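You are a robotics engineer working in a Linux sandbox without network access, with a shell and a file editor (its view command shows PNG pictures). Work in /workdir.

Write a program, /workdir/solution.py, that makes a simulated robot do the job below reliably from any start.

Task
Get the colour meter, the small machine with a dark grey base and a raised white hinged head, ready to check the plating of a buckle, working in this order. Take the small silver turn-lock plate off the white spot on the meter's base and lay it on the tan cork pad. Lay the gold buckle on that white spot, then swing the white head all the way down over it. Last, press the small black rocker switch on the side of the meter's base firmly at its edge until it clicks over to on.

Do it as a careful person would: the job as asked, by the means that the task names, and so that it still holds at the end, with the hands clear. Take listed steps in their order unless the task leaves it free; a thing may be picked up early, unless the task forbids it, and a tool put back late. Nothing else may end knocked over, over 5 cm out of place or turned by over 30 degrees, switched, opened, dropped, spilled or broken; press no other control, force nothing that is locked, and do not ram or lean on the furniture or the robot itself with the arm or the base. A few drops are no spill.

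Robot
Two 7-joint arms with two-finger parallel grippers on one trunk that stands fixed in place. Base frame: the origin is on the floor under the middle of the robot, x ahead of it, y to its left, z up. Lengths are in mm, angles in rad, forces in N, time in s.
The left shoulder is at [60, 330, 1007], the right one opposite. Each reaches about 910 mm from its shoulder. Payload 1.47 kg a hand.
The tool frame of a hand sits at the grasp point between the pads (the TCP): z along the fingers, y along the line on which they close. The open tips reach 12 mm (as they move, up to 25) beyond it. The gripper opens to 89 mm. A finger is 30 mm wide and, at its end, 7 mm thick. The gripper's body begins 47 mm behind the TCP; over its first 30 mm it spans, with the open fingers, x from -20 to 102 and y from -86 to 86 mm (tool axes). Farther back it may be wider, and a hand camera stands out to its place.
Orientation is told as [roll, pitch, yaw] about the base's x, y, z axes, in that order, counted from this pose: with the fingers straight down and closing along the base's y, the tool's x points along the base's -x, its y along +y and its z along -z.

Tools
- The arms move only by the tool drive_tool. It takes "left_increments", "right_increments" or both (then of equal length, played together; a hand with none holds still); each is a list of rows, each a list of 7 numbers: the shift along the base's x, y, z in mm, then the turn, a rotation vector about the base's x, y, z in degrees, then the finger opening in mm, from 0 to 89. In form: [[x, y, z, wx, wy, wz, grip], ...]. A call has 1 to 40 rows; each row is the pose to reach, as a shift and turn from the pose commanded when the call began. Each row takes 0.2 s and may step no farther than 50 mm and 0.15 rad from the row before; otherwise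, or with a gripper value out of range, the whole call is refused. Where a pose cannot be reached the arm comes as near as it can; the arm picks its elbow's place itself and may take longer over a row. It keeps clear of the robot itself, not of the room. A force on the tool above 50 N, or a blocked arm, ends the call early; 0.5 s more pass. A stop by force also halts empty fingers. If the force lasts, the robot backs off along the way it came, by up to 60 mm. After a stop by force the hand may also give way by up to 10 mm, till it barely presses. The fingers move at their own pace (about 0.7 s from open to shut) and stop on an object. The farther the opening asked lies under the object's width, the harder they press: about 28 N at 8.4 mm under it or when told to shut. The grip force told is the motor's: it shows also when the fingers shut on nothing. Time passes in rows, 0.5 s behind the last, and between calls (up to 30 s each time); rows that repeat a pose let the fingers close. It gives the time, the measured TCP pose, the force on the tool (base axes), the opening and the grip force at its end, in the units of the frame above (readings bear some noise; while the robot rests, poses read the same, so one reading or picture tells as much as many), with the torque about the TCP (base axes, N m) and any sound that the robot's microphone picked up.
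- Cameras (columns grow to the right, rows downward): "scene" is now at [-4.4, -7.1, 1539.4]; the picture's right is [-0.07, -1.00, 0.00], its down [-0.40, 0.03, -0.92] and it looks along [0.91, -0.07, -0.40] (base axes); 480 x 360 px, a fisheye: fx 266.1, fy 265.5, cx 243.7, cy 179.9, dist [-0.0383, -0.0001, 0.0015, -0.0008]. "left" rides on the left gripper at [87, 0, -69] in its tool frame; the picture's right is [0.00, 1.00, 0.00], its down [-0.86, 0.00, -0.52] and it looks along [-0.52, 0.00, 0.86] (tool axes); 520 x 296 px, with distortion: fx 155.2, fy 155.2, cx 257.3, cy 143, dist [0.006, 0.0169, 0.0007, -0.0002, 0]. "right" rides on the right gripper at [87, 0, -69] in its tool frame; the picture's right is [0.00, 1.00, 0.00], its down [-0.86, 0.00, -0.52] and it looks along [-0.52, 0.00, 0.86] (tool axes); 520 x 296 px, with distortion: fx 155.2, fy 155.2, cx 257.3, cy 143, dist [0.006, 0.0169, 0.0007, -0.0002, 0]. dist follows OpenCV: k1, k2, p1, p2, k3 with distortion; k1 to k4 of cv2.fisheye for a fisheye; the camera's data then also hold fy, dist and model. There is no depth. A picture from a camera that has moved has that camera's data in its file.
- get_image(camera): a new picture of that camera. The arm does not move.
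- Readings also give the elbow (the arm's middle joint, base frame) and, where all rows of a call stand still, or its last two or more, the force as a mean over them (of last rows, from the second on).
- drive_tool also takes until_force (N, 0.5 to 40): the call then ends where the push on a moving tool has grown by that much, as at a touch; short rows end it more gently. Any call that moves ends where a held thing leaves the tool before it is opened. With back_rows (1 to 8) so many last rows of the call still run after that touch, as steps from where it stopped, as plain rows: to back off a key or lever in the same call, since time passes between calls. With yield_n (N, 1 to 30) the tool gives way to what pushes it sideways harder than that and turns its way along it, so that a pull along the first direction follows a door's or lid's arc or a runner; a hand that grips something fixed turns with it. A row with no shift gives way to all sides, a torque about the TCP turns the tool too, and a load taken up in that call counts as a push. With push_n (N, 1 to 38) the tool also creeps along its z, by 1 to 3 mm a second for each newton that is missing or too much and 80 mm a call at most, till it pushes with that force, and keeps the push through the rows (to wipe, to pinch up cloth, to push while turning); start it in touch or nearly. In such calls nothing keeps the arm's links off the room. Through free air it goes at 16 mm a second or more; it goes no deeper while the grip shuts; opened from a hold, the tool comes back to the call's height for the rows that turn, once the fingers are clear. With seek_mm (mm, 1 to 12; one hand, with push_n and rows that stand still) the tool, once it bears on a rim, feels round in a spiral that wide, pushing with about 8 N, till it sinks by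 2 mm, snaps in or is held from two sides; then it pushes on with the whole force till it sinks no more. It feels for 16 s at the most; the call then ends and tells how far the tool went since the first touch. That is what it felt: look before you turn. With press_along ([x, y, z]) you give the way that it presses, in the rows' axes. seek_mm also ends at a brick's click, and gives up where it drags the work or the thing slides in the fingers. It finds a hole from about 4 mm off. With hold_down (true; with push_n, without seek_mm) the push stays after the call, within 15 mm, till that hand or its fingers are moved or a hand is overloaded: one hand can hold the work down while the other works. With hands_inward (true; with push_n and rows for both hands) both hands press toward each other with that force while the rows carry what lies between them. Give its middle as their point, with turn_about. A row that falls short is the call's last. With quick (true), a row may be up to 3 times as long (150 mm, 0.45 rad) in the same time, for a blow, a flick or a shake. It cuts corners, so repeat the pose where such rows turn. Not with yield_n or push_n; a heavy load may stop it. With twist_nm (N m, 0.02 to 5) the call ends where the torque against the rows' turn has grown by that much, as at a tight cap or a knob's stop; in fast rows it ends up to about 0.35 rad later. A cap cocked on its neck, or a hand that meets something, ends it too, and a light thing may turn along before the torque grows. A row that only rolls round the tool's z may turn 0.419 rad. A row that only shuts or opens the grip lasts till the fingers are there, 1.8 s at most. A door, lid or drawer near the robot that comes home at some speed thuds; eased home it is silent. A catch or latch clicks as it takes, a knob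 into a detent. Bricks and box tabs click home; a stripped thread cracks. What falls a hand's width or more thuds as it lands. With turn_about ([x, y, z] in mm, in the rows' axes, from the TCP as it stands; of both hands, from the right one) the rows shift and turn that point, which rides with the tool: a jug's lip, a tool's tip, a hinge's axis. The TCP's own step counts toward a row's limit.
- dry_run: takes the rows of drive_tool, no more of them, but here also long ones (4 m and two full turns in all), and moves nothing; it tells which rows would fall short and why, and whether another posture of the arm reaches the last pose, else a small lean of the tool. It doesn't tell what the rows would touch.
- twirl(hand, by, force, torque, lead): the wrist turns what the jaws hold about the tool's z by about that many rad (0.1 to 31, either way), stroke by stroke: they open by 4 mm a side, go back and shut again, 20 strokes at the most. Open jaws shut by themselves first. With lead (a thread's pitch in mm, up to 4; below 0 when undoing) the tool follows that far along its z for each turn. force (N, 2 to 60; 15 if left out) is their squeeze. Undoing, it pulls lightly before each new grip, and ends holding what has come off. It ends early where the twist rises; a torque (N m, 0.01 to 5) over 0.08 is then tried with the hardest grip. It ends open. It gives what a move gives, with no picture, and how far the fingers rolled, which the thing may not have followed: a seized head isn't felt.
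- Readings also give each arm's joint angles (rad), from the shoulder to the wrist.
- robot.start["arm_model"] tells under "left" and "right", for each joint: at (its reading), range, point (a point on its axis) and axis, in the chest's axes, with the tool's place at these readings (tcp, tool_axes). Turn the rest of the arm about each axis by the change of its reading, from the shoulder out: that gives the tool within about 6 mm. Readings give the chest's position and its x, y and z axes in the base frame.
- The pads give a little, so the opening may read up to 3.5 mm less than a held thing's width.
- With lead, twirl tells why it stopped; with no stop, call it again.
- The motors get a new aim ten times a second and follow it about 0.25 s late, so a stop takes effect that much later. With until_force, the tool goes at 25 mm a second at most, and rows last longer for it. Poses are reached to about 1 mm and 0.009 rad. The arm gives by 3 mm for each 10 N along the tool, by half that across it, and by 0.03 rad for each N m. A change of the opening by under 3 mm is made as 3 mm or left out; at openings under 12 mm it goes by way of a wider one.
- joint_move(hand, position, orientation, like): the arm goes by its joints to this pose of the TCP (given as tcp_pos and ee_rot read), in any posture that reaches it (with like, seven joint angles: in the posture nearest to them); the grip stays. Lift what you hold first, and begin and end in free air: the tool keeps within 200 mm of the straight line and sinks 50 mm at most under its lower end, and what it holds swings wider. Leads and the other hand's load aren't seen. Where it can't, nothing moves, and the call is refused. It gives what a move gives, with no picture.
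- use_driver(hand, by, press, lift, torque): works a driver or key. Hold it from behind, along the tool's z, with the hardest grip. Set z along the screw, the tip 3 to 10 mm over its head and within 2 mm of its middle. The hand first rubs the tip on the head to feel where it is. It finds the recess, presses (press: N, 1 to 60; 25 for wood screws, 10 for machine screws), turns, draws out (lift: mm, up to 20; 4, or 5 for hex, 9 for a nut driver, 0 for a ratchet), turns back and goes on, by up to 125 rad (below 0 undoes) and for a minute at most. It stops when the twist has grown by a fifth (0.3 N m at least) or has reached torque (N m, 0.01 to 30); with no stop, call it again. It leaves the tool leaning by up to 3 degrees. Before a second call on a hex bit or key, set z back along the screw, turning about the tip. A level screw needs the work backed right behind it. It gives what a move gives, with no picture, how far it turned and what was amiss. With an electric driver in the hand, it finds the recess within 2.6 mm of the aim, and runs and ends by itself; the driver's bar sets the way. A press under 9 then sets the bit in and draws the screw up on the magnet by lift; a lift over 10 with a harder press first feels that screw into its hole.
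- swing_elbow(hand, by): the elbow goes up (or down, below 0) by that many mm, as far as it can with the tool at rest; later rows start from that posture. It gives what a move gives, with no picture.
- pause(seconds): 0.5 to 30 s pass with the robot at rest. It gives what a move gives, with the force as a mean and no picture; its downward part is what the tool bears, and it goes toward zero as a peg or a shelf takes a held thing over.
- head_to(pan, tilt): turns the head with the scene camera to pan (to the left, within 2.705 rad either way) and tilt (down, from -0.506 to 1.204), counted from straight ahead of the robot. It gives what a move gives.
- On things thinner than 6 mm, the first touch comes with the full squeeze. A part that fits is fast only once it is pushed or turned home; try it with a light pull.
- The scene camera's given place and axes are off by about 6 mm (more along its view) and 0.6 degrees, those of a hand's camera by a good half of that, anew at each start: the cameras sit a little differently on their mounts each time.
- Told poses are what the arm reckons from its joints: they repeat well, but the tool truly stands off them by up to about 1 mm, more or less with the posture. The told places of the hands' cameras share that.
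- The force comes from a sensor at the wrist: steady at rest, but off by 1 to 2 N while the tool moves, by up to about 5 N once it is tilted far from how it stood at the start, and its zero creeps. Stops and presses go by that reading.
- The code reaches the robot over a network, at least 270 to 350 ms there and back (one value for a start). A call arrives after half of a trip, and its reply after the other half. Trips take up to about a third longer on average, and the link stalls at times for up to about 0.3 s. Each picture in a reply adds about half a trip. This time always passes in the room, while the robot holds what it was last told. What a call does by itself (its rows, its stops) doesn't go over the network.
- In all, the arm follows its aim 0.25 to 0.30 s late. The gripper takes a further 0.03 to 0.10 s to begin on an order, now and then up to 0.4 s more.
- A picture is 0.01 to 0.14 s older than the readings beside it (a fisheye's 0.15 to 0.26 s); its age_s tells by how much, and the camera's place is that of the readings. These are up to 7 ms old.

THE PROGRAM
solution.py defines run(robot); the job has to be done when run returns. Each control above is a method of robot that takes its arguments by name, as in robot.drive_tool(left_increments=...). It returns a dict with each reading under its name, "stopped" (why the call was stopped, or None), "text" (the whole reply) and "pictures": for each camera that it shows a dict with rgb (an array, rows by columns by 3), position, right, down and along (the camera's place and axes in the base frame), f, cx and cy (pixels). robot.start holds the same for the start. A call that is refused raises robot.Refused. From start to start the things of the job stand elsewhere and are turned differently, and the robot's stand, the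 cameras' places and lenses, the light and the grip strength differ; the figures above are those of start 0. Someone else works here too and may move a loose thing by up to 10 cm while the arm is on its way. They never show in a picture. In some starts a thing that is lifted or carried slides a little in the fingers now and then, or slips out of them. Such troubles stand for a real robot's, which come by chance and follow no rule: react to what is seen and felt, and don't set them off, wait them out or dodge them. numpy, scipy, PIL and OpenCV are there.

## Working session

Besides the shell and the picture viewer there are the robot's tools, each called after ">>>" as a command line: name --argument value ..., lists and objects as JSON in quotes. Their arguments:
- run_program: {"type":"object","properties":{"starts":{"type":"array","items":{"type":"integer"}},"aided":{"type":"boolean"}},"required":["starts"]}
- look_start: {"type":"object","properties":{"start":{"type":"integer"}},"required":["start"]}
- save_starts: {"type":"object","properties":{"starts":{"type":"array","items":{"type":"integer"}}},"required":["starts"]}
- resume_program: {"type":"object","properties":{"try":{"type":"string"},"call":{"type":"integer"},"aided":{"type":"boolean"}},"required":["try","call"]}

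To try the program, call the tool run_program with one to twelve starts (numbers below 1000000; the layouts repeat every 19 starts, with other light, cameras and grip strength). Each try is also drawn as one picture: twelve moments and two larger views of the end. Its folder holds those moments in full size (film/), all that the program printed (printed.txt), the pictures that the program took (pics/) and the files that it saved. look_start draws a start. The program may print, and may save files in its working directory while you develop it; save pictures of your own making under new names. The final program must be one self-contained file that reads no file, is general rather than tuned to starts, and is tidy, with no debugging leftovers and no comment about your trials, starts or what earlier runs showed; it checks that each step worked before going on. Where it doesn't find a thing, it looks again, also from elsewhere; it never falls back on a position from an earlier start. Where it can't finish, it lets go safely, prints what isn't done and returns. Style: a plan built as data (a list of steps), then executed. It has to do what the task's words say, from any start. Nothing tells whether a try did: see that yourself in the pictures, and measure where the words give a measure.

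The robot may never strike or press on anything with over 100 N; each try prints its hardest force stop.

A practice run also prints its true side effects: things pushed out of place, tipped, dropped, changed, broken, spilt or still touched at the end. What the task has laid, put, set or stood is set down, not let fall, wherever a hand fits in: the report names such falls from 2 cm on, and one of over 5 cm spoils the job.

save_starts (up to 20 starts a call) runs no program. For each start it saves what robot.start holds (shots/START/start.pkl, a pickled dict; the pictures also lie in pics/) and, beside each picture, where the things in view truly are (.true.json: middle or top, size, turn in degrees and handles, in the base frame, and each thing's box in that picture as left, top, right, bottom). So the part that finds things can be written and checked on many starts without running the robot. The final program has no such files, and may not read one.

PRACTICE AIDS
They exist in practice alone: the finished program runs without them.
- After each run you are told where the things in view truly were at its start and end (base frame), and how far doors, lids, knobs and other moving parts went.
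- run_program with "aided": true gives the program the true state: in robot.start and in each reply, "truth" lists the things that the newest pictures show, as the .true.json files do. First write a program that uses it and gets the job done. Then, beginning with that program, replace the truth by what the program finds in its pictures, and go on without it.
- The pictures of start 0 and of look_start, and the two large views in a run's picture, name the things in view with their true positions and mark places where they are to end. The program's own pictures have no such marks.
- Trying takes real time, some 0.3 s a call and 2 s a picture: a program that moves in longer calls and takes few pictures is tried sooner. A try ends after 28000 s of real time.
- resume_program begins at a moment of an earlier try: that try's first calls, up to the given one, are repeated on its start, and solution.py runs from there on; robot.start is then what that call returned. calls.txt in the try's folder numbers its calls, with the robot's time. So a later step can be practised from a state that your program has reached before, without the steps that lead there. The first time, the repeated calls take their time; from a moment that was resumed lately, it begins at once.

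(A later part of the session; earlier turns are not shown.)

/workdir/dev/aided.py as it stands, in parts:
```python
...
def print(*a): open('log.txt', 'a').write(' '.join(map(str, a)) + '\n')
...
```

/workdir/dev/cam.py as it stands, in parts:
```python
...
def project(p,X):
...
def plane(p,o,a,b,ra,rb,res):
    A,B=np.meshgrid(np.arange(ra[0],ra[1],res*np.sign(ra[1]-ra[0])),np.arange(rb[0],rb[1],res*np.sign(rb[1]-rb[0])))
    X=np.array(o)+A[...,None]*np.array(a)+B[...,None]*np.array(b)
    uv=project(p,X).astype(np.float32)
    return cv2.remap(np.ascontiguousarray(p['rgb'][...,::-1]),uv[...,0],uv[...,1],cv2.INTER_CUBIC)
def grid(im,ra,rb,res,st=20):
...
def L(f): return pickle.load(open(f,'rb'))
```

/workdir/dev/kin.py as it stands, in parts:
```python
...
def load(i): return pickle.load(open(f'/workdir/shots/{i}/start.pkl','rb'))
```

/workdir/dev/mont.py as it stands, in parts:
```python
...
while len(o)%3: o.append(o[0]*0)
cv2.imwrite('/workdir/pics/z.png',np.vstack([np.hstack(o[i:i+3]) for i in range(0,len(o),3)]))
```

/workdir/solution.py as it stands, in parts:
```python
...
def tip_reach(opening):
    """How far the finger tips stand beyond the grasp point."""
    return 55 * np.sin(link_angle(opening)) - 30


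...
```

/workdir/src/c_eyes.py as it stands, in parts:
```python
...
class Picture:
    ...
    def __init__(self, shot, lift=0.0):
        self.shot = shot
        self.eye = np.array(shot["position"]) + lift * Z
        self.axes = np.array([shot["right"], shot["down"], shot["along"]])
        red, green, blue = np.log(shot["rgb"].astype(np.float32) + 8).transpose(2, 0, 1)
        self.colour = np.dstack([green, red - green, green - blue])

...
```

>>> run_program --starts '[29,30,31,32]' --aided true

```text
start 29: the program ran to its end; ended at 155 s after 77 calls; force stops 0; side effects: none; picture: runs/014_start29/film.png
truly, at the start (base frame, mm): turn-lock plate middle [635.0, 50.0, 1033.0], turned -90.0 degrees; cork pad middle [697.0, -169.0, 1004.0], turned 16.0 degrees; buckle middle [622.0, 302.0, 1002.0], turned -19.0 degrees; colour meter stage top [635.0, 50.0, 1025.0], turned -180.0 degrees; colour meter head middle [701.0, 50.0, 1148.0], turned to 64.5 degrees (shut 0.0, open 65.0)
truly, at the end (base frame, mm): turn-lock plate middle [628.0, 57.0, 1033.0], turned -68.0 degrees; cork pad middle [697.0, -169.0, 1004.0], turned 16.0 degrees; buckle middle [622.0, 302.0, 1002.0], turned -19.0 degrees; colour meter stage top [635.0, 50.0, 1025.0], turned 180.0 degrees; colour meter head middle [700.0, 50.0, 1148.0], turned to 63.7 degrees (shut 0.0, open 65.0); colour meter switch middle [680.0, -26.0, 1012.0], turned to -7.0 degrees (shut -7.0, open 7.0); colour meter middle [675.0, 50.0, 1037.0], turned -90.0 degrees; counting scale tare key middle [603.0, 538.0, 1050.0], slid to -0.0 (shut 0.0, open 2.0); sample key middle [603.0, 566.0, 1050.0], slid to -0.0 (shut 0.0, open 2.0)
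truly, parts that move: colour meter head turns from 0 (shut) to 65 (open) degrees: 64.5 at the start, 63.7 to 64.5 on the way, 63.7 at the end; counting scale tare key slides from 0 (shut) to 2 (open) mm: -0 at the start, -0 to -0 on the way, -0 at the end; sample key slides from 0 (shut) to 2 (open) mm: -0 at the start, -0 to -0 on the way, -0 at the end; colour meter switch turns from -7 (shut) to 7 (open) degrees: -7 at the start, -7 to -7 on the way, -7 at the end

start 30: the program ran to its end; ended at 143 s after 76 calls; force stops 0; side effects: none; picture: runs/014_start30/film.png
truly, at the start (base frame, mm): turn-lock plate middle [685.0, 50.0, 1033.0], turned -90.0 degrees; cork pad middle [676.0, -293.0, 1004.0], turned -166.0 degrees; buckle middle [701.0, 217.0, 1002.0], turned -70.0 degrees; colour meter stage top [685.0, 50.0, 1025.0], turned 180.0 degrees; colour meter head middle [751.0, 50.0, 1148.0], turned to 64.5 degrees (shut 0.0, open 65.0)
truly, at the end (base frame, mm): turn-lock plate middle [681.0, 73.0, 1033.0], turned -61.0 degrees; cork pad middle [676.0, -293.0, 1004.0], turned -166.0 degrees; buckle middle [701.0, 217.0, 1002.0], turned -70.0 degrees; colour meter stage top [685.0, 50.0, 1025.0], turned 180.0 degrees; colour meter head middle [750.0, 50.0, 1148.0], turned to 63.9 degrees (shut 0.0, open 65.0); colour meter switch middle [730.0, -26.0, 1012.0], turned to -7.0 degrees (shut -7.0, open 7.0); colour meter middle [725.0, 50.0, 1037.0], turned -90.0 degrees; counting scale tare key middle [653.0, 538.0, 1050.0], slid to -0.0 (shut 0.0, open 2.0); sample key middle [653.0, 566.0, 1050.0], slid to -0.0 (shut 0.0, open 2.0)
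truly, parts that move: colour meter head turns from 0 (shut) to 65 (open) degrees: 64.5 at the start, 63.9 to 64.5 on the way, 63.9 at the end; counting scale tare key slides from 0 (shut) to 2 (open) mm: -0 at the start, -0 to -0 on the way, -0 at the end; sample key slides from 0 (shut) to 2 (open) mm: -0 at the start, -0 to -0 on the way, -0 at the end; colour meter switch turns from -7 (shut) to 7 (open) degrees: -7 at the start, -7 to -7 on the way, -7 at the end

start 31: the program ran to its end; ended at 284 s after 115 calls; force stops 0; side effects: none; picture: runs/014_start31/film.png
truly, at the start (base frame, mm): turn-lock plate middle [685.0, 0.0, 1033.0], turned -90.0 degrees; cork pad middle [790.0, -159.0, 1004.0], turned -92.0 degrees; buckle middle [575.0, 315.0, 1002.0], turned -19.0 degrees; colour meter stage top [685.0, 0.0, 1025.0], turned 180.0 degrees; colour meter head middle [751.0, 0.0, 1148.0], turned to 64.5 degrees (shut 0.0, open 65.0)
truly, at the end (base frame, mm): turn-lock plate middle [720.0, -12.0, 1033.0], turned -91.0 degrees; cork pad middle [790.0, -159.0, 1004.0], turned -92.0 degrees; buckle middle [575.0, 315.0, 1002.0], turned -19.0 degrees; colour meter stage top [685.0, 0.0, 1025.0], turned 180.0 degrees; colour meter head middle [750.0, 0.0, 1147.0], turned to 63.2 degrees (shut 0.0, open 65.0); colour meter switch middle [730.0, -76.0, 1012.0], turned to -7.0 degrees (shut -7.0, open 7.0); colour meter middle [725.0, 0.0, 1037.0], turned -90.0 degrees; sample key middle [653.0, 516.0, 1050.0], slid to -0.0 (shut 0.0, open 2.0)
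truly, parts that move: colour meter head turns from 0 (shut) to 65 (open) degrees: 64.5 at the start, 63.2 to 64.5 on the way, 63.2 at the end; counting scale tare key slides from 0 (shut) to 2 (open) mm: -0 at the start, -0 to -0 on the way, -0 at the end; sample key slides from 0 (shut) to 2 (open) mm: -0 at the start, -0 to -0 on the way, -0 at the end; colour meter switch turns from -7 (shut) to 7 (open) degrees: -7 at the start, -7 to -7 on the way, -7 at the end

start 32: the program ran to its end; ended at 171 s after 86 calls; force stops 0; side effects: none; picture: runs/014_start32/film.png
truly, at the start (base frame, mm): turn-lock plate middle [635.0, 50.0, 1033.0], turned -90.0 degrees; cork pad middle [703.0, -264.0, 1004.0], turned -143.0 degrees; buckle middle [734.0, 379.0, 1002.0], turned 139.0 degrees; colour meter stage top [635.0, 50.0, 1025.0], turned -180.0 degrees; colour meter head middle [701.0, 50.0, 1148.0], turned to 64.5 degrees (shut 0.0, open 65.0)
truly, at the end (base frame, mm): turn-lock plate middle [633.0, 67.0, 1033.0], turned 21.0 degrees; cork pad middle [703.0, -264.0, 1004.0], turned -143.0 degrees; buckle middle [734.0, 379.0, 1002.0], turned 139.0 degrees; colour meter stage top [635.0, 50.0, 1025.0], turned 180.0 degrees; colour meter head middle [700.0, 50.0, 1148.0], turned to 63.5 degrees (shut 0.0, open 65.0); colour meter switch middle [680.0, -26.0, 1012.0], turned to -7.0 degrees (shut -7.0, open 7.0); colour meter middle [675.0, 50.0, 1037.0], turned -90.0 degrees; counting scale tare key middle [603.0, 538.0, 1050.0], slid to -0.0 (shut 0.0, open 2.0); sample key middle [603.0, 566.0, 1050.0], slid to -0.0 (shut 0.0, open 2.0)
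truly, parts that move: colour meter head turns from 0 (shut) to 65 (open) degrees: 64.5 at the start, 63.5 to 64.5 on the way, 63.5 at the end; counting scale tare key slides from 0 (shut) to 2 (open) mm: -0 at the start, -0 to -0 on the way, -0 at the end; sample key slides from 0 (shut) to 2 (open) mm: -0 at the start, -0 to -0 on the way, -0 at the end; colour meter switch turns from -7 (shut) to 7 (open) degrees: -7 at the start, -7 to -7 on the way, -7 at the end
```

```bash
cd /workdir; for n in 29 30 31 32; do echo == $n; grep -v "moved None\|^Done\|felt" runs/014_start$n/log.txt | cut -c1-130 | head -24; done; grep -n "stopped" runs/014_start29/trace.txt | cut -c1-130 | head -5
```

```text
== 29
   drag right  az 20 tilt 60 w 0 way 1 gaps [14. 25.] 0.4s
shoved to [ 47. -40.   0.]
  [3] t=29.8 turn-lock plate rel [ 47. -38.   0.] -90.0 tilt 0 moved [ 47. -38.   0.]
   grasp right posture-3 az 14 tilt 41 w 60 way 1 gaps [ 9. 25.] 0.4s
  in hand [-0.8  0.2  0.2] tilt 0 w 44.4
   grasp right  az 19 tilt 35 w 60 way 1 gaps [12. 25.] 0.3s
  in hand [-0.4  0.3 -1.5] tilt 2 w 42.2
   grasp right posture-3 az 0 tilt 35 w 60 way 1 gaps [11. 25.] 0.8s
  in hand [-0.2 -0.1 -1. ] tilt 0 w 42.2
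== 30
   drag right  az 50 tilt 70 w 0 way 1 gaps [ 4. 25.] 0.4s
shoved to [ 73. -33.   0.]
   grasp right  az 0 tilt 35 w 60 way 1 gaps [12. 25.] 0.3s
  in hand [ 0.  -0.3  0.4] tilt 0 w 42.1
   grasp right  az 34 tilt 35 w 60 way 1 gaps [12. 25.] 0.3s
  in hand [-0.3 -0.5 -0.3] tilt 0 w 42.1
   grasp right posture-3 az 18 tilt 38 w 60 way 1 gaps [10. 25.] 0.5s
  in hand [-0.   0.1 -1.7] tilt 2 w 42.1
== 31
   drag right posture+3 az 50 tilt 65 w 0 way 1 gaps [11. 25.] 0.5s
shoved to [ 59. -22.   0.]
  [3] t=42.1 turn-lock plate rel [ 57. -20.   0.] -90.0 tilt 0 moved [ 57. -20.   0.]
   grasp NONE 0.3s
   drag right posture+3 az 60 tilt 65 w 0 way 1 gaps [12. 25.] 0.6s
   drag right  az 60 tilt 65 w 0 way 1 gaps [12. 25.] 0.4s
  [7] t=91.4 turn-lock plate rel [ 53. -18.   0.] -90.0 tilt 0 moved [ 60.  -9. -41.]
   grasp NONE 0.3s
   drag right  az 60 tilt 65 w 0 way 1 gaps [12. 25.] 0.4s
   drag right  az 60 tilt 65 w 0 way 1 gaps [12. 25.] 0.4s
  [9] t=107.8 turn-lock plate rel [ 51. -18.   0.] -90.0 tilt 0 moved [ 58.  -9. -41.]
   grasp NONE 0.3s
   drag right  az 60 tilt 65 w 0 way 1 gaps [12. 25.] 0.4s
   drag right  az 60 tilt 65 w 0 way 1 gaps [12. 25.] 0.4s
  [11] t=124.7 turn-lock plate rel [ 46. -16.   0.] -90.0 tilt 0 moved [ 53.  -7. -41.]
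   grasp NONE 0.3s
   drag right  az 20 tilt 60 w 0 way 1 gaps [14. 25.] 0.5s
   drag right  az 20 tilt 60 w 0 way 1 gaps [14. 25.] 0.4s
  [15] t=161.3 turn-lock plate rel [ 45. -15.   0.] -90.0 tilt 0 moved [ 53. -16. -43.]
   grasp NONE 0.3s
   drag right  az 10 tilt 60 w 0 way 1 gaps [14. 25.] 0.4s
   drag right  az 10 tilt 60 w 0 way 1 gaps [14. 25.] 0.4s
  [17] t=177.4 turn-lock plate rel [ 44. -15.   0.] -91.0 tilt 0 moved [ 51. -19. -43.]
   grasp NONE 0.3s
== 32
   drag right  az 0 tilt 60 w 0 way 1 gaps [ 7. 25.] 0.6s
shoved to [ 68. -31.   0.]
  [3] t=31.0 turn-lock plate rel [ 64. -29.   0.] -89.0 tilt 0 moved [ 64. -29.   0.]
   grasp NONE 2.2s
   drag right posture-3 az 20 tilt 60 w 0 way 1 gaps [ 9. 25.] 0.6s
   drag right  az 20 tilt 60 w 0 way 1 gaps [ 9. 25.] 0.5s
  [7] t=81.3 turn-lock plate rel [ 3. -1.  0.] -89.0 tilt 0 moved [ 13.   4. -35.]
   grasp right  az 1 tilt 35 w 60 way 1 gaps [12. 25.] 0.4s
  in hand [ 1.   0.1 -0.8] tilt 0 w 42.0
   grasp right  az 9 tilt 38 w 60 way 1 gaps [12. 25.] 0.4s
  in hand [ 0.2 -0.9 -0.5] tilt 1 w 42.0
   grasp right posture-3 az -66 tilt 35 w 46 way 1 gaps [12. 25.] 0.4s
  in hand [-0.8 -0.6 -0.8] tilt 0 w 28.8
7:21.3 drive_tool right n=11 uf=4 p=[621.0, 50.9, 1066.3] r=[-0.892, -0.66, 1.461] F=[-3.0, 1.9, 0.3] w=0.0 q=[0.087, 0.243, 0.524
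20:71.7 drive_tool right n=9 uf=3 p=[679.5, 11.8, 1050.6] r=[0.002, -0.711, 0.246] F=[-1.5, 1.4, 0.5] w=60.3 q=[0.215, 0.377, 0.37
25:82.7 drive_tool right n=12 uf=3 p=[615.1, 87.1, 1052.8] r=[0.002, -0.721, 0.564] F=[-1.5, 1.2, 0.4] w=44.0 q=[0.131, 0.344, 0.5
33:101.0 drive_tool right n=9 uf=3 p=[617.6, 87.7, 1051.0] r=[0.0, -0.609, 0.33] F=[-1.6, 1.0, 0.7] w=58.8 q=[0.18, 0.429, 0.632, 
46:134.6 drive_tool right n=10 uf=3 p=[577.4, -73.5, 1025.8] r=[-0.003, -0.611, 0.005] F=[-1.5, 0.6, 0.9] w=59.9 q=[0.077, 0.003, 
```

```bash
cd /workdir; python - <<'E'
import pickle,glob
for n in (29,30,31,32):
    s=''
    for f in sorted(glob.glob(f'runs/014_start{n}/*.pkl')):
        d=pickle.load(open(f,'rb')); T={t['name']:t for t in d['truth']}
        s+=f" {d['state']['time']:.0f}:{T.get('colour meter head',{}).get('now')}"
    print(n,s)
E
sed -n 4,14p runs/014_start31/trace.txt | cut -c1-125; echo; awk '$1>60 && $1<110' runs/014_start31/trace.txt | cut -c1-125
```

```text
29  6:64.5 13:64.5 30:64.2 46:64.2 47:64.2 66:64.2 78:64.1 87:64.0 91:64.0 94:64.0 96:64.0 108:63.8 112:63.8 113:63.8 116:63.8 123:63.8 129:63.8 140:63.8 150:63.7 152:63.7 155:63.7
30  7:64.5 14:64.5 35:64.4 51:64.4 54:64.4 57:64.4 66:64.3 76:64.2 78:64.2 81:64.2 84:64.2 94:64.0 100:64.0 102:64.0 104:64.0 110:64.0 117:64.0 128:64.0 138:63.9 140:63.9 142:63.9
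31  6:64.5 13:64.5 42:64.2 58:64.2 60:64.2 78:64.2 91:64.1 94:64.1 108:64.0 111:64.0 125:63.9 128:63.9 143:63.9 148:63.9 161:63.8 164:63.8 177:63.7 181:63.7 193:63.6 210:63.6 227:63.6 235:63.6 243:63.6 256:63.5 259:63.5 271:63.4 275:63.4 280:63.2 282:63.2 283:63.2
32  6:64.5 13:64.5 31:64.2 47:64.2 48:64.2 68:64.2 81:64.0 86:64.0 95:63.8 104:63.7 106:63.7 108:63.7 110:63.7 120:63.6 126:63.6 128:63.6 130:63.6 137:63.6 144:63.6 156:63.6 165:63.5 168:63.5 170:63.5
8.7 joint_move right n= uf= p=[379.6, -329.8, 1179.9] r=[-0.007, -0.52, -0.431] F=[0.2, 0.0, 0.3] w=88.8 q=[0.026, -0.85, 0.0
13.0 drive_tool right n=17 uf= p=[640.6, -0.4, 1126.0] r=[0.003, -0.618, -0.004] F=[-0.3, 0.5, 0.3] w=60.0 q=[0.223, 0.305, 0
18.5 drive_tool right n=18 uf= p=[380.1, -330.2, 1179.8] r=[0.005, -0.518, -0.433] F=[-0.3, 0.3, 0.3] w=60.0 q=[0.021, -0.852
25.4 joint_move right n= uf= p=[380.3, -329.8, 1179.7] r=[0.001, -0.522, 0.436] F=[0.0, 0.4, 0.1] w=60.0 q=[0.026, -0.855, -0
30.1 drive_tool right n=18 uf= p=[665.7, -13.9, 1078.1] r=[-0.99, -0.694, 2.046] F=[0.3, 0.4, 0.0] w=0.0 q=[1.33, 0.367, -1.0
33.4 drive_tool right n=11 uf=4 p=[671.5, -7.8, 1064.5] r=[-0.991, -0.694, 2.046] F=[0.6, 0.2, 0.8] w=0.0 q=[1.295, 0.412, -1
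37.5 drive_tool right n=16 uf=8 p=[730.2, -30.1, 1064.4] r=[-0.99, -0.694, 2.046] F=[-0.3, -0.3, 1.2] w=0.0 q=[1.073, 0.581, 
38.6 drive_tool right n=1 uf= p=[729.8, -30.3, 1068.2] r=[-0.991, -0.694, 2.046] F=[0.2, 0.3, 0.5] w=0.0 q=[1.075, 0.574, -0.
40.0 drive_tool right n=2 uf= p=[703.7, -60.5, 1078.5] r=[-0.991, -0.694, 2.046] F=[0.2, 0.7, 0.1] w=0.0 q=[1.161, 0.449, -1.
42.1 drive_tool right n=5 uf= p=[659.5, -114.4, 1153.2] r=[-0.99, -0.694, 2.046] F=[0.0, 0.3, 0.2] w=0.0 q=[1.367, 0.056, -1.
46.9 drive_tool right n=16 uf= p=[379.0, -330.1, 1179.3] r=[0.007, -0.523, 0.429] F=[0.1, 0.3, 0.2] w=0.0 q=[0.124, -0.871, -

60.1 drive_tool right n=1 uf= p=[632.9, -20.2, 1140.2] r=[-0.003, -0.614, 0.002] F=[0.0, 0.4, 0.3] w=60.0 q=[0.182, 0.241, 0.
66.1 drive_tool right n=18 uf= p=[379.4, -330.3, 1180.2] r=[0.004, -0.525, -0.433] F=[0.3, 0.2, 0.2] w=60.0 q=[0.021, -0.857,
73.1 joint_move right n= uf= p=[380.2, -330.2, 1180.2] r=[-0.005, -0.525, 0.438] F=[0.4, 0.5, 0.2] w=60.0 q=[0.026, -0.859, -
77.7 drive_tool right n=18 uf= p=[715.3, -54.7, 1088.0] r=[-0.979, -0.696, 2.215] F=[0.2, 0.5, -0.2] w=0.0 q=[0.724, 0.412, -
81.0 drive_tool right n=2 uf=3 p=[729.8, -28.7, 1071.6] r=[-0.988, -0.693, 2.22] F=[0.0, -0.1, 0.3] w=0.0 q=[0.716, 0.496, -0
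84.6 drive_tool right n=12 uf=4 p=[730.9, -29.1, 1064.3] r=[-0.995, -0.695, 2.222] F=[0.4, 0.5, 0.9] w=0.0 q=[0.709, 0.503, -
88.2 drive_tool right n=14 uf= p=[678.6, -8.1, 1064.4] r=[-0.988, -0.7, 2.215] F=[0.3, 0.3, -0.2] w=0.0 q=[0.81, 0.342, -0.53
89.4 drive_tool right n=1 uf= p=[675.1, -13.8, 1072.1] r=[-0.988, -0.7, 2.215] F=[-0.2, 0.6, -0.2] w=0.0 q=[0.812, 0.316, -0.
91.4 drive_tool right n=5 uf= p=[639.8, -74.9, 1146.3] r=[-0.986, -0.7, 2.215] F=[-0.1, 0.6, -0.4] w=0.0 q=[0.805, 0.058, -0.
94.3 drive_tool right n=4 uf= p=[717.5, -44.3, 1105.9] r=[-0.995, -0.693, 2.222] F=[0.3, 0.2, 0.1] w=0.0 q=[0.731, 0.408, -0.
97.7 drive_tool right n=2 uf=3 p=[725.4, -27.1, 1070.5] r=[-0.986, -0.7, 2.217] F=[0.2, 0.5, 0.3] w=0.0 q=[0.717, 0.48, -0.56
101.0 drive_tool right n=11 uf=4 p=[726.7, -26.0, 1064.3] r=[-0.99, -0.691, 2.22] F=[0.1, 0.3, 1.1] w=0.0 q=[0.712, 0.49, -0.
104.5 drive_tool right n=13 uf= p=[678.9, -8.2, 1064.2] r=[-0.988, -0.691, 2.22] F=[0.1, 0.3, 0.1] w=0.0 q=[0.803, 0.342, -0.
105.7 drive_tool right n=1 uf= p=[675.4, -13.3, 1071.7] r=[-0.988, -0.691, 2.218] F=[0.1, 0.2, -0.4] w=0.0 q=[0.805, 0.316, -
107.8 drive_tool right n=5 uf= p=[640.2, -73.7, 1147.1] r=[-0.988, -0.691, 2.22] F=[0.2, 0.0, 0.0] w=0.0 q=[0.799, 0.061, -0.
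```

```bash
cd /workdir; cat > dev/crops.py <<'E'
import sys,glob,pickle,cv2,numpy as np
sys.path.insert(0,'/workdir/dev'); from cam import *
name=sys.argv[1]; fs=[f for g in sys.argv[3:] for f in sorted(glob.glob(g))]; o=[]
for f in fs:
    d=L(f); T={t['name']:t for t in d['truth']}; p=d['pic']
    if name not in T: continue
    c=np.array(T[name]['centre']); uv=project(p,c); r=max(8,int(45*p['f']/np.linalg.norm(c-p['position'])))
    if not(0<uv[0]<p['rgb'].shape[1] and 0<uv[1]<p['rgb'].shape[0]): continue
    im=cv2.getRectSubPix(np.ascontiguousarray(p['rgb'][...,::-1]),(2*r,int(1.3*r)),tuple(map(float,uv)))
    if p['rgb'].shape[0]==296: im=im[::-1,::-1]
    im=cv2.resize(im,(196,128),interpolation=cv2.INTER_CUBIC); cv2.putText(im,f.split('start')[1][:5],(2,12),0,.4,(0,255,0),1); o.append(im)
o=o[::int(sys.argv[2])][:56]
while len(o)%8: o.append(o[0]*0)
cv2.imwrite('/workdir/pics/z.png',np.vstack([np.hstack(o[i:i+8]) for i in range(0,len(o),8)]))
E
python dev/crops.py "turn-lock plate" 2 'runs/014_*/*_plate.pkl' 'runs/014_*/*_scene.pkl' 'runs/013_*/0[57]_plate.pkl'
```

```text
(no output)
```

View /workdir/pics/z.png

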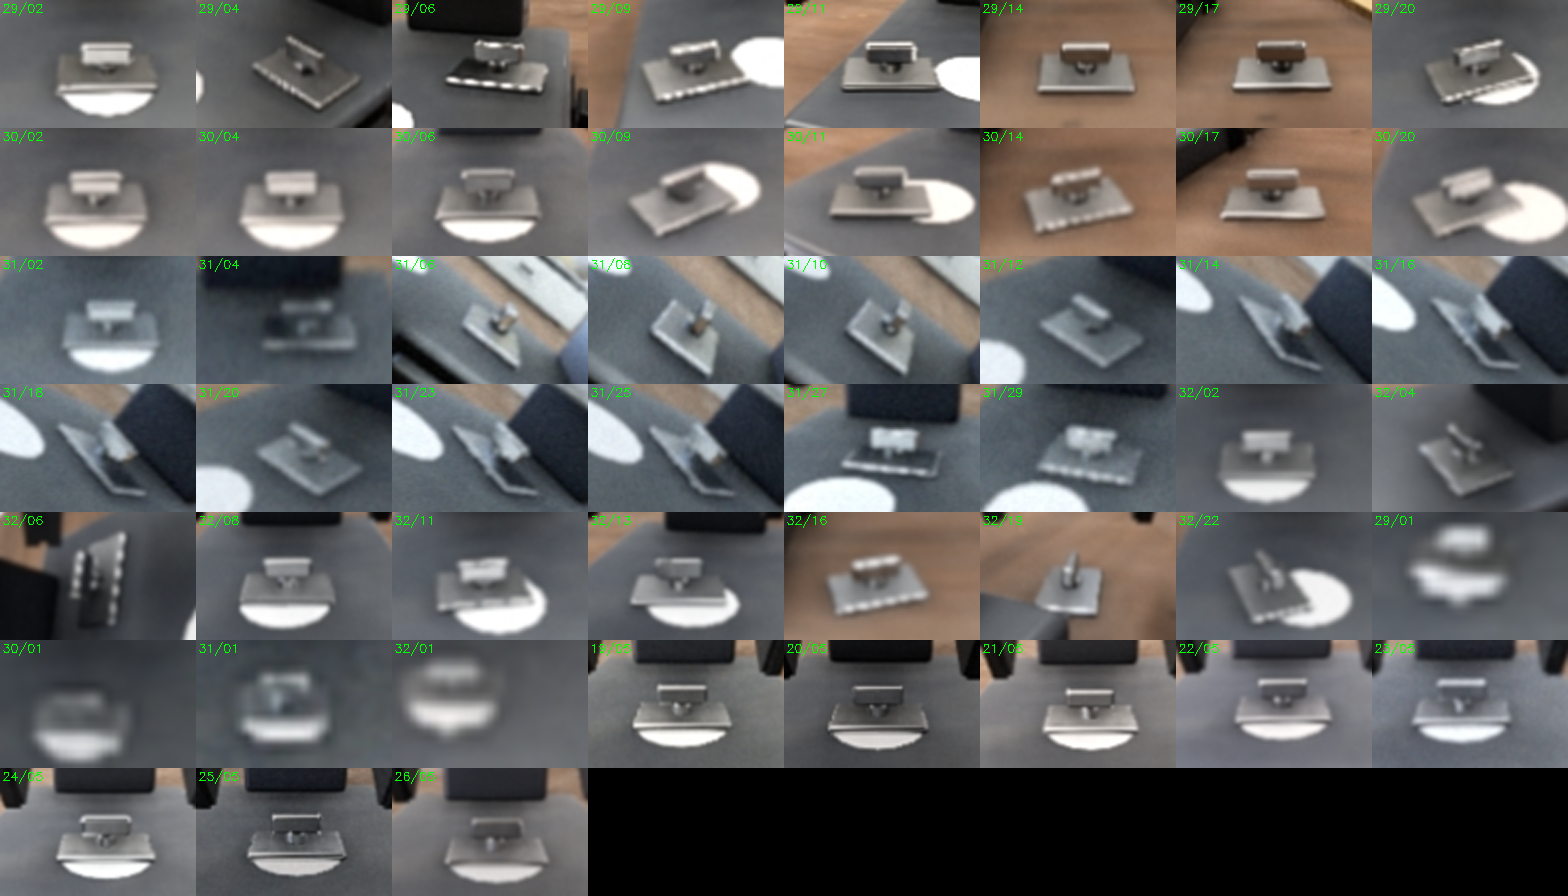

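```bash
cd /workdir/dev; python -c "
from cam import *
o=[];q=[]
for n in (19,21,25):
    d=L(f'../runs/013_start{n}/05_plate.pkl'); T={t['name']:t for t in d['truth']}; S=np.array(T['colour meter stage']['top'])
    o.append(grid(plane(d['pic'],S+[-65,0,0],[0,-1,0],[0,0,-1],(-85,85),(-15,40),1/3),(-85,85),(-15,40),1/3,10))
    d=L(f'../runs/013_start{n}/07_plate.pkl'); d=L(f'../runs/013_start{n}/08_meter.pkl')
    q.append(grid(plane(d['pic'],S,[0,-1,0],[-1,0,0],(-85,85),(-160,85),1/3),(-85,85),(-160,85),1/3,10))
cv2.imwrite('../pics/z.png',np.vstack([np.hstack(o),np.hstack(q)]))
"
```

```text
(no output)
```

View /workdir/pics/z.png

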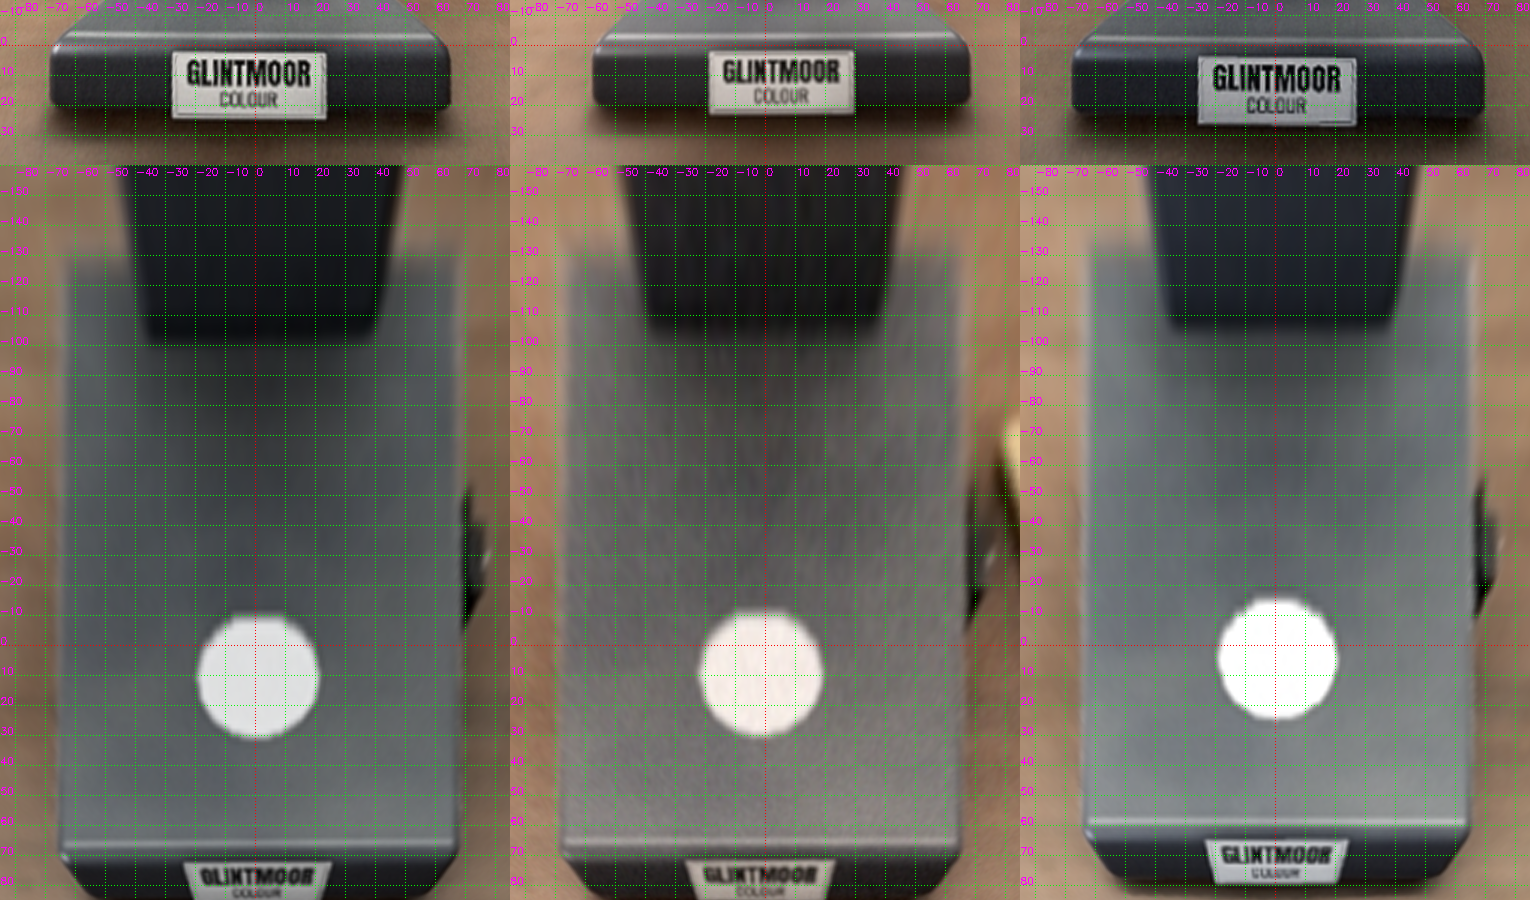

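```bash
cd /workdir/dev; cat > spot.py <<'E'
from cam import *
import glob
from scipy.optimize import least_squares
D=[]
for f in glob.glob('../runs/013_*/*.pkl')+glob.glob('../runs/014_*/*.pkl'):
    d=L(f); p=d['pic']; T={t['name']:t for t in d['truth']}
    if p['model']=='fisheye' or 'colour meter stage' not in T or T.get('colour meter head',{}).get('now',64)<50: continue
    S=np.array(T['colour meter stage']['top'])
    if any(k in T and np.linalg.norm(T[k]['centre']-S)<55 for k in('buckle','turn-lock plate')): continue
    im=plane(p,S,[1,0,0],[0,1,0],(-50,50),(-40,40),.5).astype(float).mean(2)
    lo,hi=np.percentile(im,30),np.percentile(im,93)
    if hi<lo*1.4: continue
    n,lab,st,c=cv2.connectedComponentsWithStats((im>(lo+hi)/2).astype(np.uint8)); k=1+np.argmax(st[1:,4]); r=np.sqrt(st[k,4]/np.pi)*.5
    if abs(st[k,2]-st[k,3])>12 or not 17<r<25: continue
    e=np.array(p['position'])-S; D.append((e,c[k]*.5-[50,40],r,f))
print(len(D))
def res(v):
    o=[]
    for e,c,r,f in D:
        k=e[2]/(e[2]-v[2]); q=e[:2]+(v[:2]-e[:2])*k; o+=[*(q-c)*e[2]/np.linalg.norm(e),(v[3]*k-r)]
    return np.array(o)
s=least_squares(res,[0,0,0,22],loss='soft_l1'); print(s.x,res(s.x).std())
for e,c,r,f in D[::3]: print(e.round(),c.round(1),round(r,1),f[8:])
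E
python spot.py
```

```text
Traceback (most recent call last):
  File "/workdir/dev/spot.py", line 13, in <module>
    n,lab,st,c=cv2.connectedComponentsWithStats((im>(lo+hi)/2).astype(np.uint8)); k=1+np.argmax(st[1:,4]); r=np.sqrt(st[k,4]/np.pi)*.5
                                                                                      ~~~~~~~~~^^^^^^^^^^
ValueError: attempt to get argmax of an empty sequence
```

```bash
cd /workdir/dev; sed -i 's/if hi<lo\*1.4: continue/if hi<=lo*1.4+5: continue/' spot.py; python spot.py
```

```text
49
[-5.21481007 -0.7340153   0.84990595 20.74963211] 1.4353963328629833
[-218. -258.   88.] [-12.5  -4.4] 20.8 013_start26/07_plate.pkl
[-156.    0.  108.] [-5.5  2.3] 20.0 013_start26/09_buckle.pkl
[-191. -271.   95.] [0.7 8.4] 22.3 013_start23/07_plate.pkl
[-156.    0.  108.] [ 4.5 -1.4] 20.6 013_start23/09_buckle.pkl
[-155.   -1.  108.] [-4.3 -1.3] 20.9 013_start20/08_meter.pkl
[-163. -189.   46.] [-6.5 -4.6] 21.1 013_start24/06_pad.pkl
[-267. -214.   95.] [-5.8 -1. ] 21.0 013_start25/07_plate.pkl
[-156.    1.  107.] [-5. -1.] 19.8 013_start25/09_buckle.pkl
[ -36. -184.   96.] [0.6 3. ] 21.4 014_start31/07_plate.pkl
[ -34. -223.  103.] [1.7 5.5] 21.7 014_start31/03_plate.pkl
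[-166.  -14.   82.] [-4.4  1.2] 20.9 014_start29/15_plate.pkl
[-187. -125.   47.] [2.8 4.4] 22.5 014_start29/17_plate.pkl
[-134. -166.  112.] [-0.   1.1] 21.2 014_start29/03_plate.pkl
[-215. -169.  115.] [-7.6 -0.1] 20.7 014_start32/15_plate.pkl
[ -13. -164.  108.] [-6.3  0.5] 20.1 014_start32/04_plate.pkl
[-205. -178.  122.] [-2.7  7.6] 22.8 014_start30/13_plate.pkl
[-144. -120.   46.] [ 3.7 16.4] 24.3 014_start30/12_meter.pkl
```

```bash
cd /workdir/dev; python -c "
from cam import *
import glob
o=[]
for n in (19,20,21,22,24,25):
  for f in (glob.glob(f'../runs/013_start{n}/02_meter.pkl')[0],sorted(glob.glob(f'../runs/013_start{n}/*_buckle.pkl'))[-1]):
    d=L(f); T={t['name']:t for t in d['truth']}; S=np.array(T['colour meter stage']['top']); p=d['pic']
    t=T['buckle' if 'buck' in f else 'turn-lock plate']; a=np.radians(t['yaw']); R=np.array([[np.cos(a),-np.sin(a),0],[np.sin(a),np.cos(a),0],[0,0,1]])
    uv=project(p,S); k=6; im=cv2.resize(cv2.getRectSubPix(np.ascontiguousarray(p['rgb'][...,::-1]),(64,44),tuple(map(float,uv))),None,fx=k,fy=k,interpolation=cv2.INTER_CUBIC)
    def dr(P,c): cv2.polylines(im,[np.int32(((project(p,P)-uv+[32,22])*k))],True,c,1)
    h=5 if 'buck' in f else 3
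    dr(np.array([[x*t['size'][0]/2,y*t['size'][1]/2,h] for x,y in((1,1),(1,-1),(-1,-1),(-1,1))])@R.T+[*t['centre'][:2],1025],(0,0,255))
    an=np.linspace(0,6.28,40); dr(S+22*np.c_[np.cos(an),np.sin(an),0*an],(0,255,0))
    o.append(im[::-1,::-1])
cv2.imwrite('../pics/z.png',np.vstack([np.hstack(o[i:i+4]) for i in range(0,12,4)]))
"
```

```text
(no output)
```

View /workdir/pics/z.png

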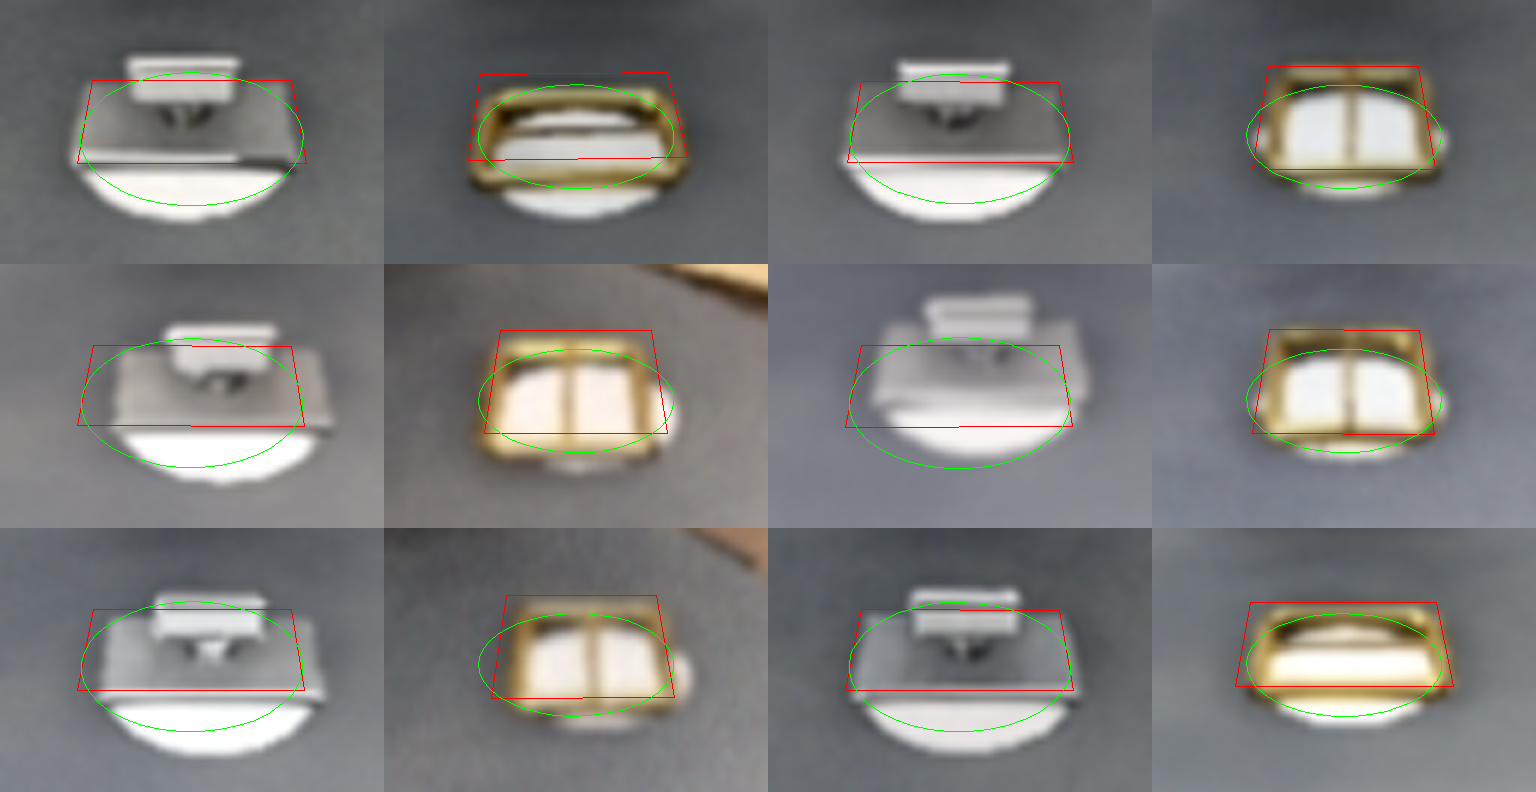

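```bash
cd /workdir/dev; cat > fing.py <<'E'
import sys; sys.path.insert(0,'/workdir')
import solution as s
from cam import *
from scipy.spatial.transform import Rotation as Rot
o=[]
for n,f in ((19,'02_meter'),(21,'02_meter'),(22,'02_meter'),(25,'08_meter')):
    d=L(f'../runs/013_start{n}/{f}.pkl'); p=d['pic']; st=d['state']; h='right' if f<'03' else 'left'
    R=Rot.from_euler('xyz',st[h+'_ee_rot']).as_matrix()@s.FINGERS_DOWN; t=np.array(st[h+'_tcp_pos']); w=st[h+'_width']
    print(((np.array(p['position'])-t)@R).round(1), w)
    k=5; c=np.array([260,215.]); im=cv2.resize(cv2.getRectSubPix(np.ascontiguousarray((255*(p['rgb'][...,::-1]/255)**.6).astype(np.uint8)),(156,100),tuple(c)),None,fx=k,fy=k,interpolation=cv2.INTER_CUBIC)
    T=s.tip_reach(w)
    for sg in(-1,1):
        for P in ([[15,w/2,T-40],[15,w/2,T],[-15,w/2,T],[-15,w/2,T-40]],[[15,w/2+13,T-40],[15,w/2+7,T],[15,w/2,T]]):
            cv2.polylines(im,[np.int32((project(p,(np.array(P)*[1,sg,1])@R.T+t)-c+[78,50])*k)],False,(0,0,255),1)
    o.append(im[::-1,::-1])
cv2.imwrite('../pics/z.png',np.vstack([np.hstack(o[:2]),np.hstack(o[2:])]))
E
python fing.py
```

```text
[ 84.4   0.  -68.7] 60.0
[ 87.2  -1.4 -70.3] 60.0
[ 86.4  -1.  -69.6] 59.9
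[ 86.    1.  -68.6] 60.1
```

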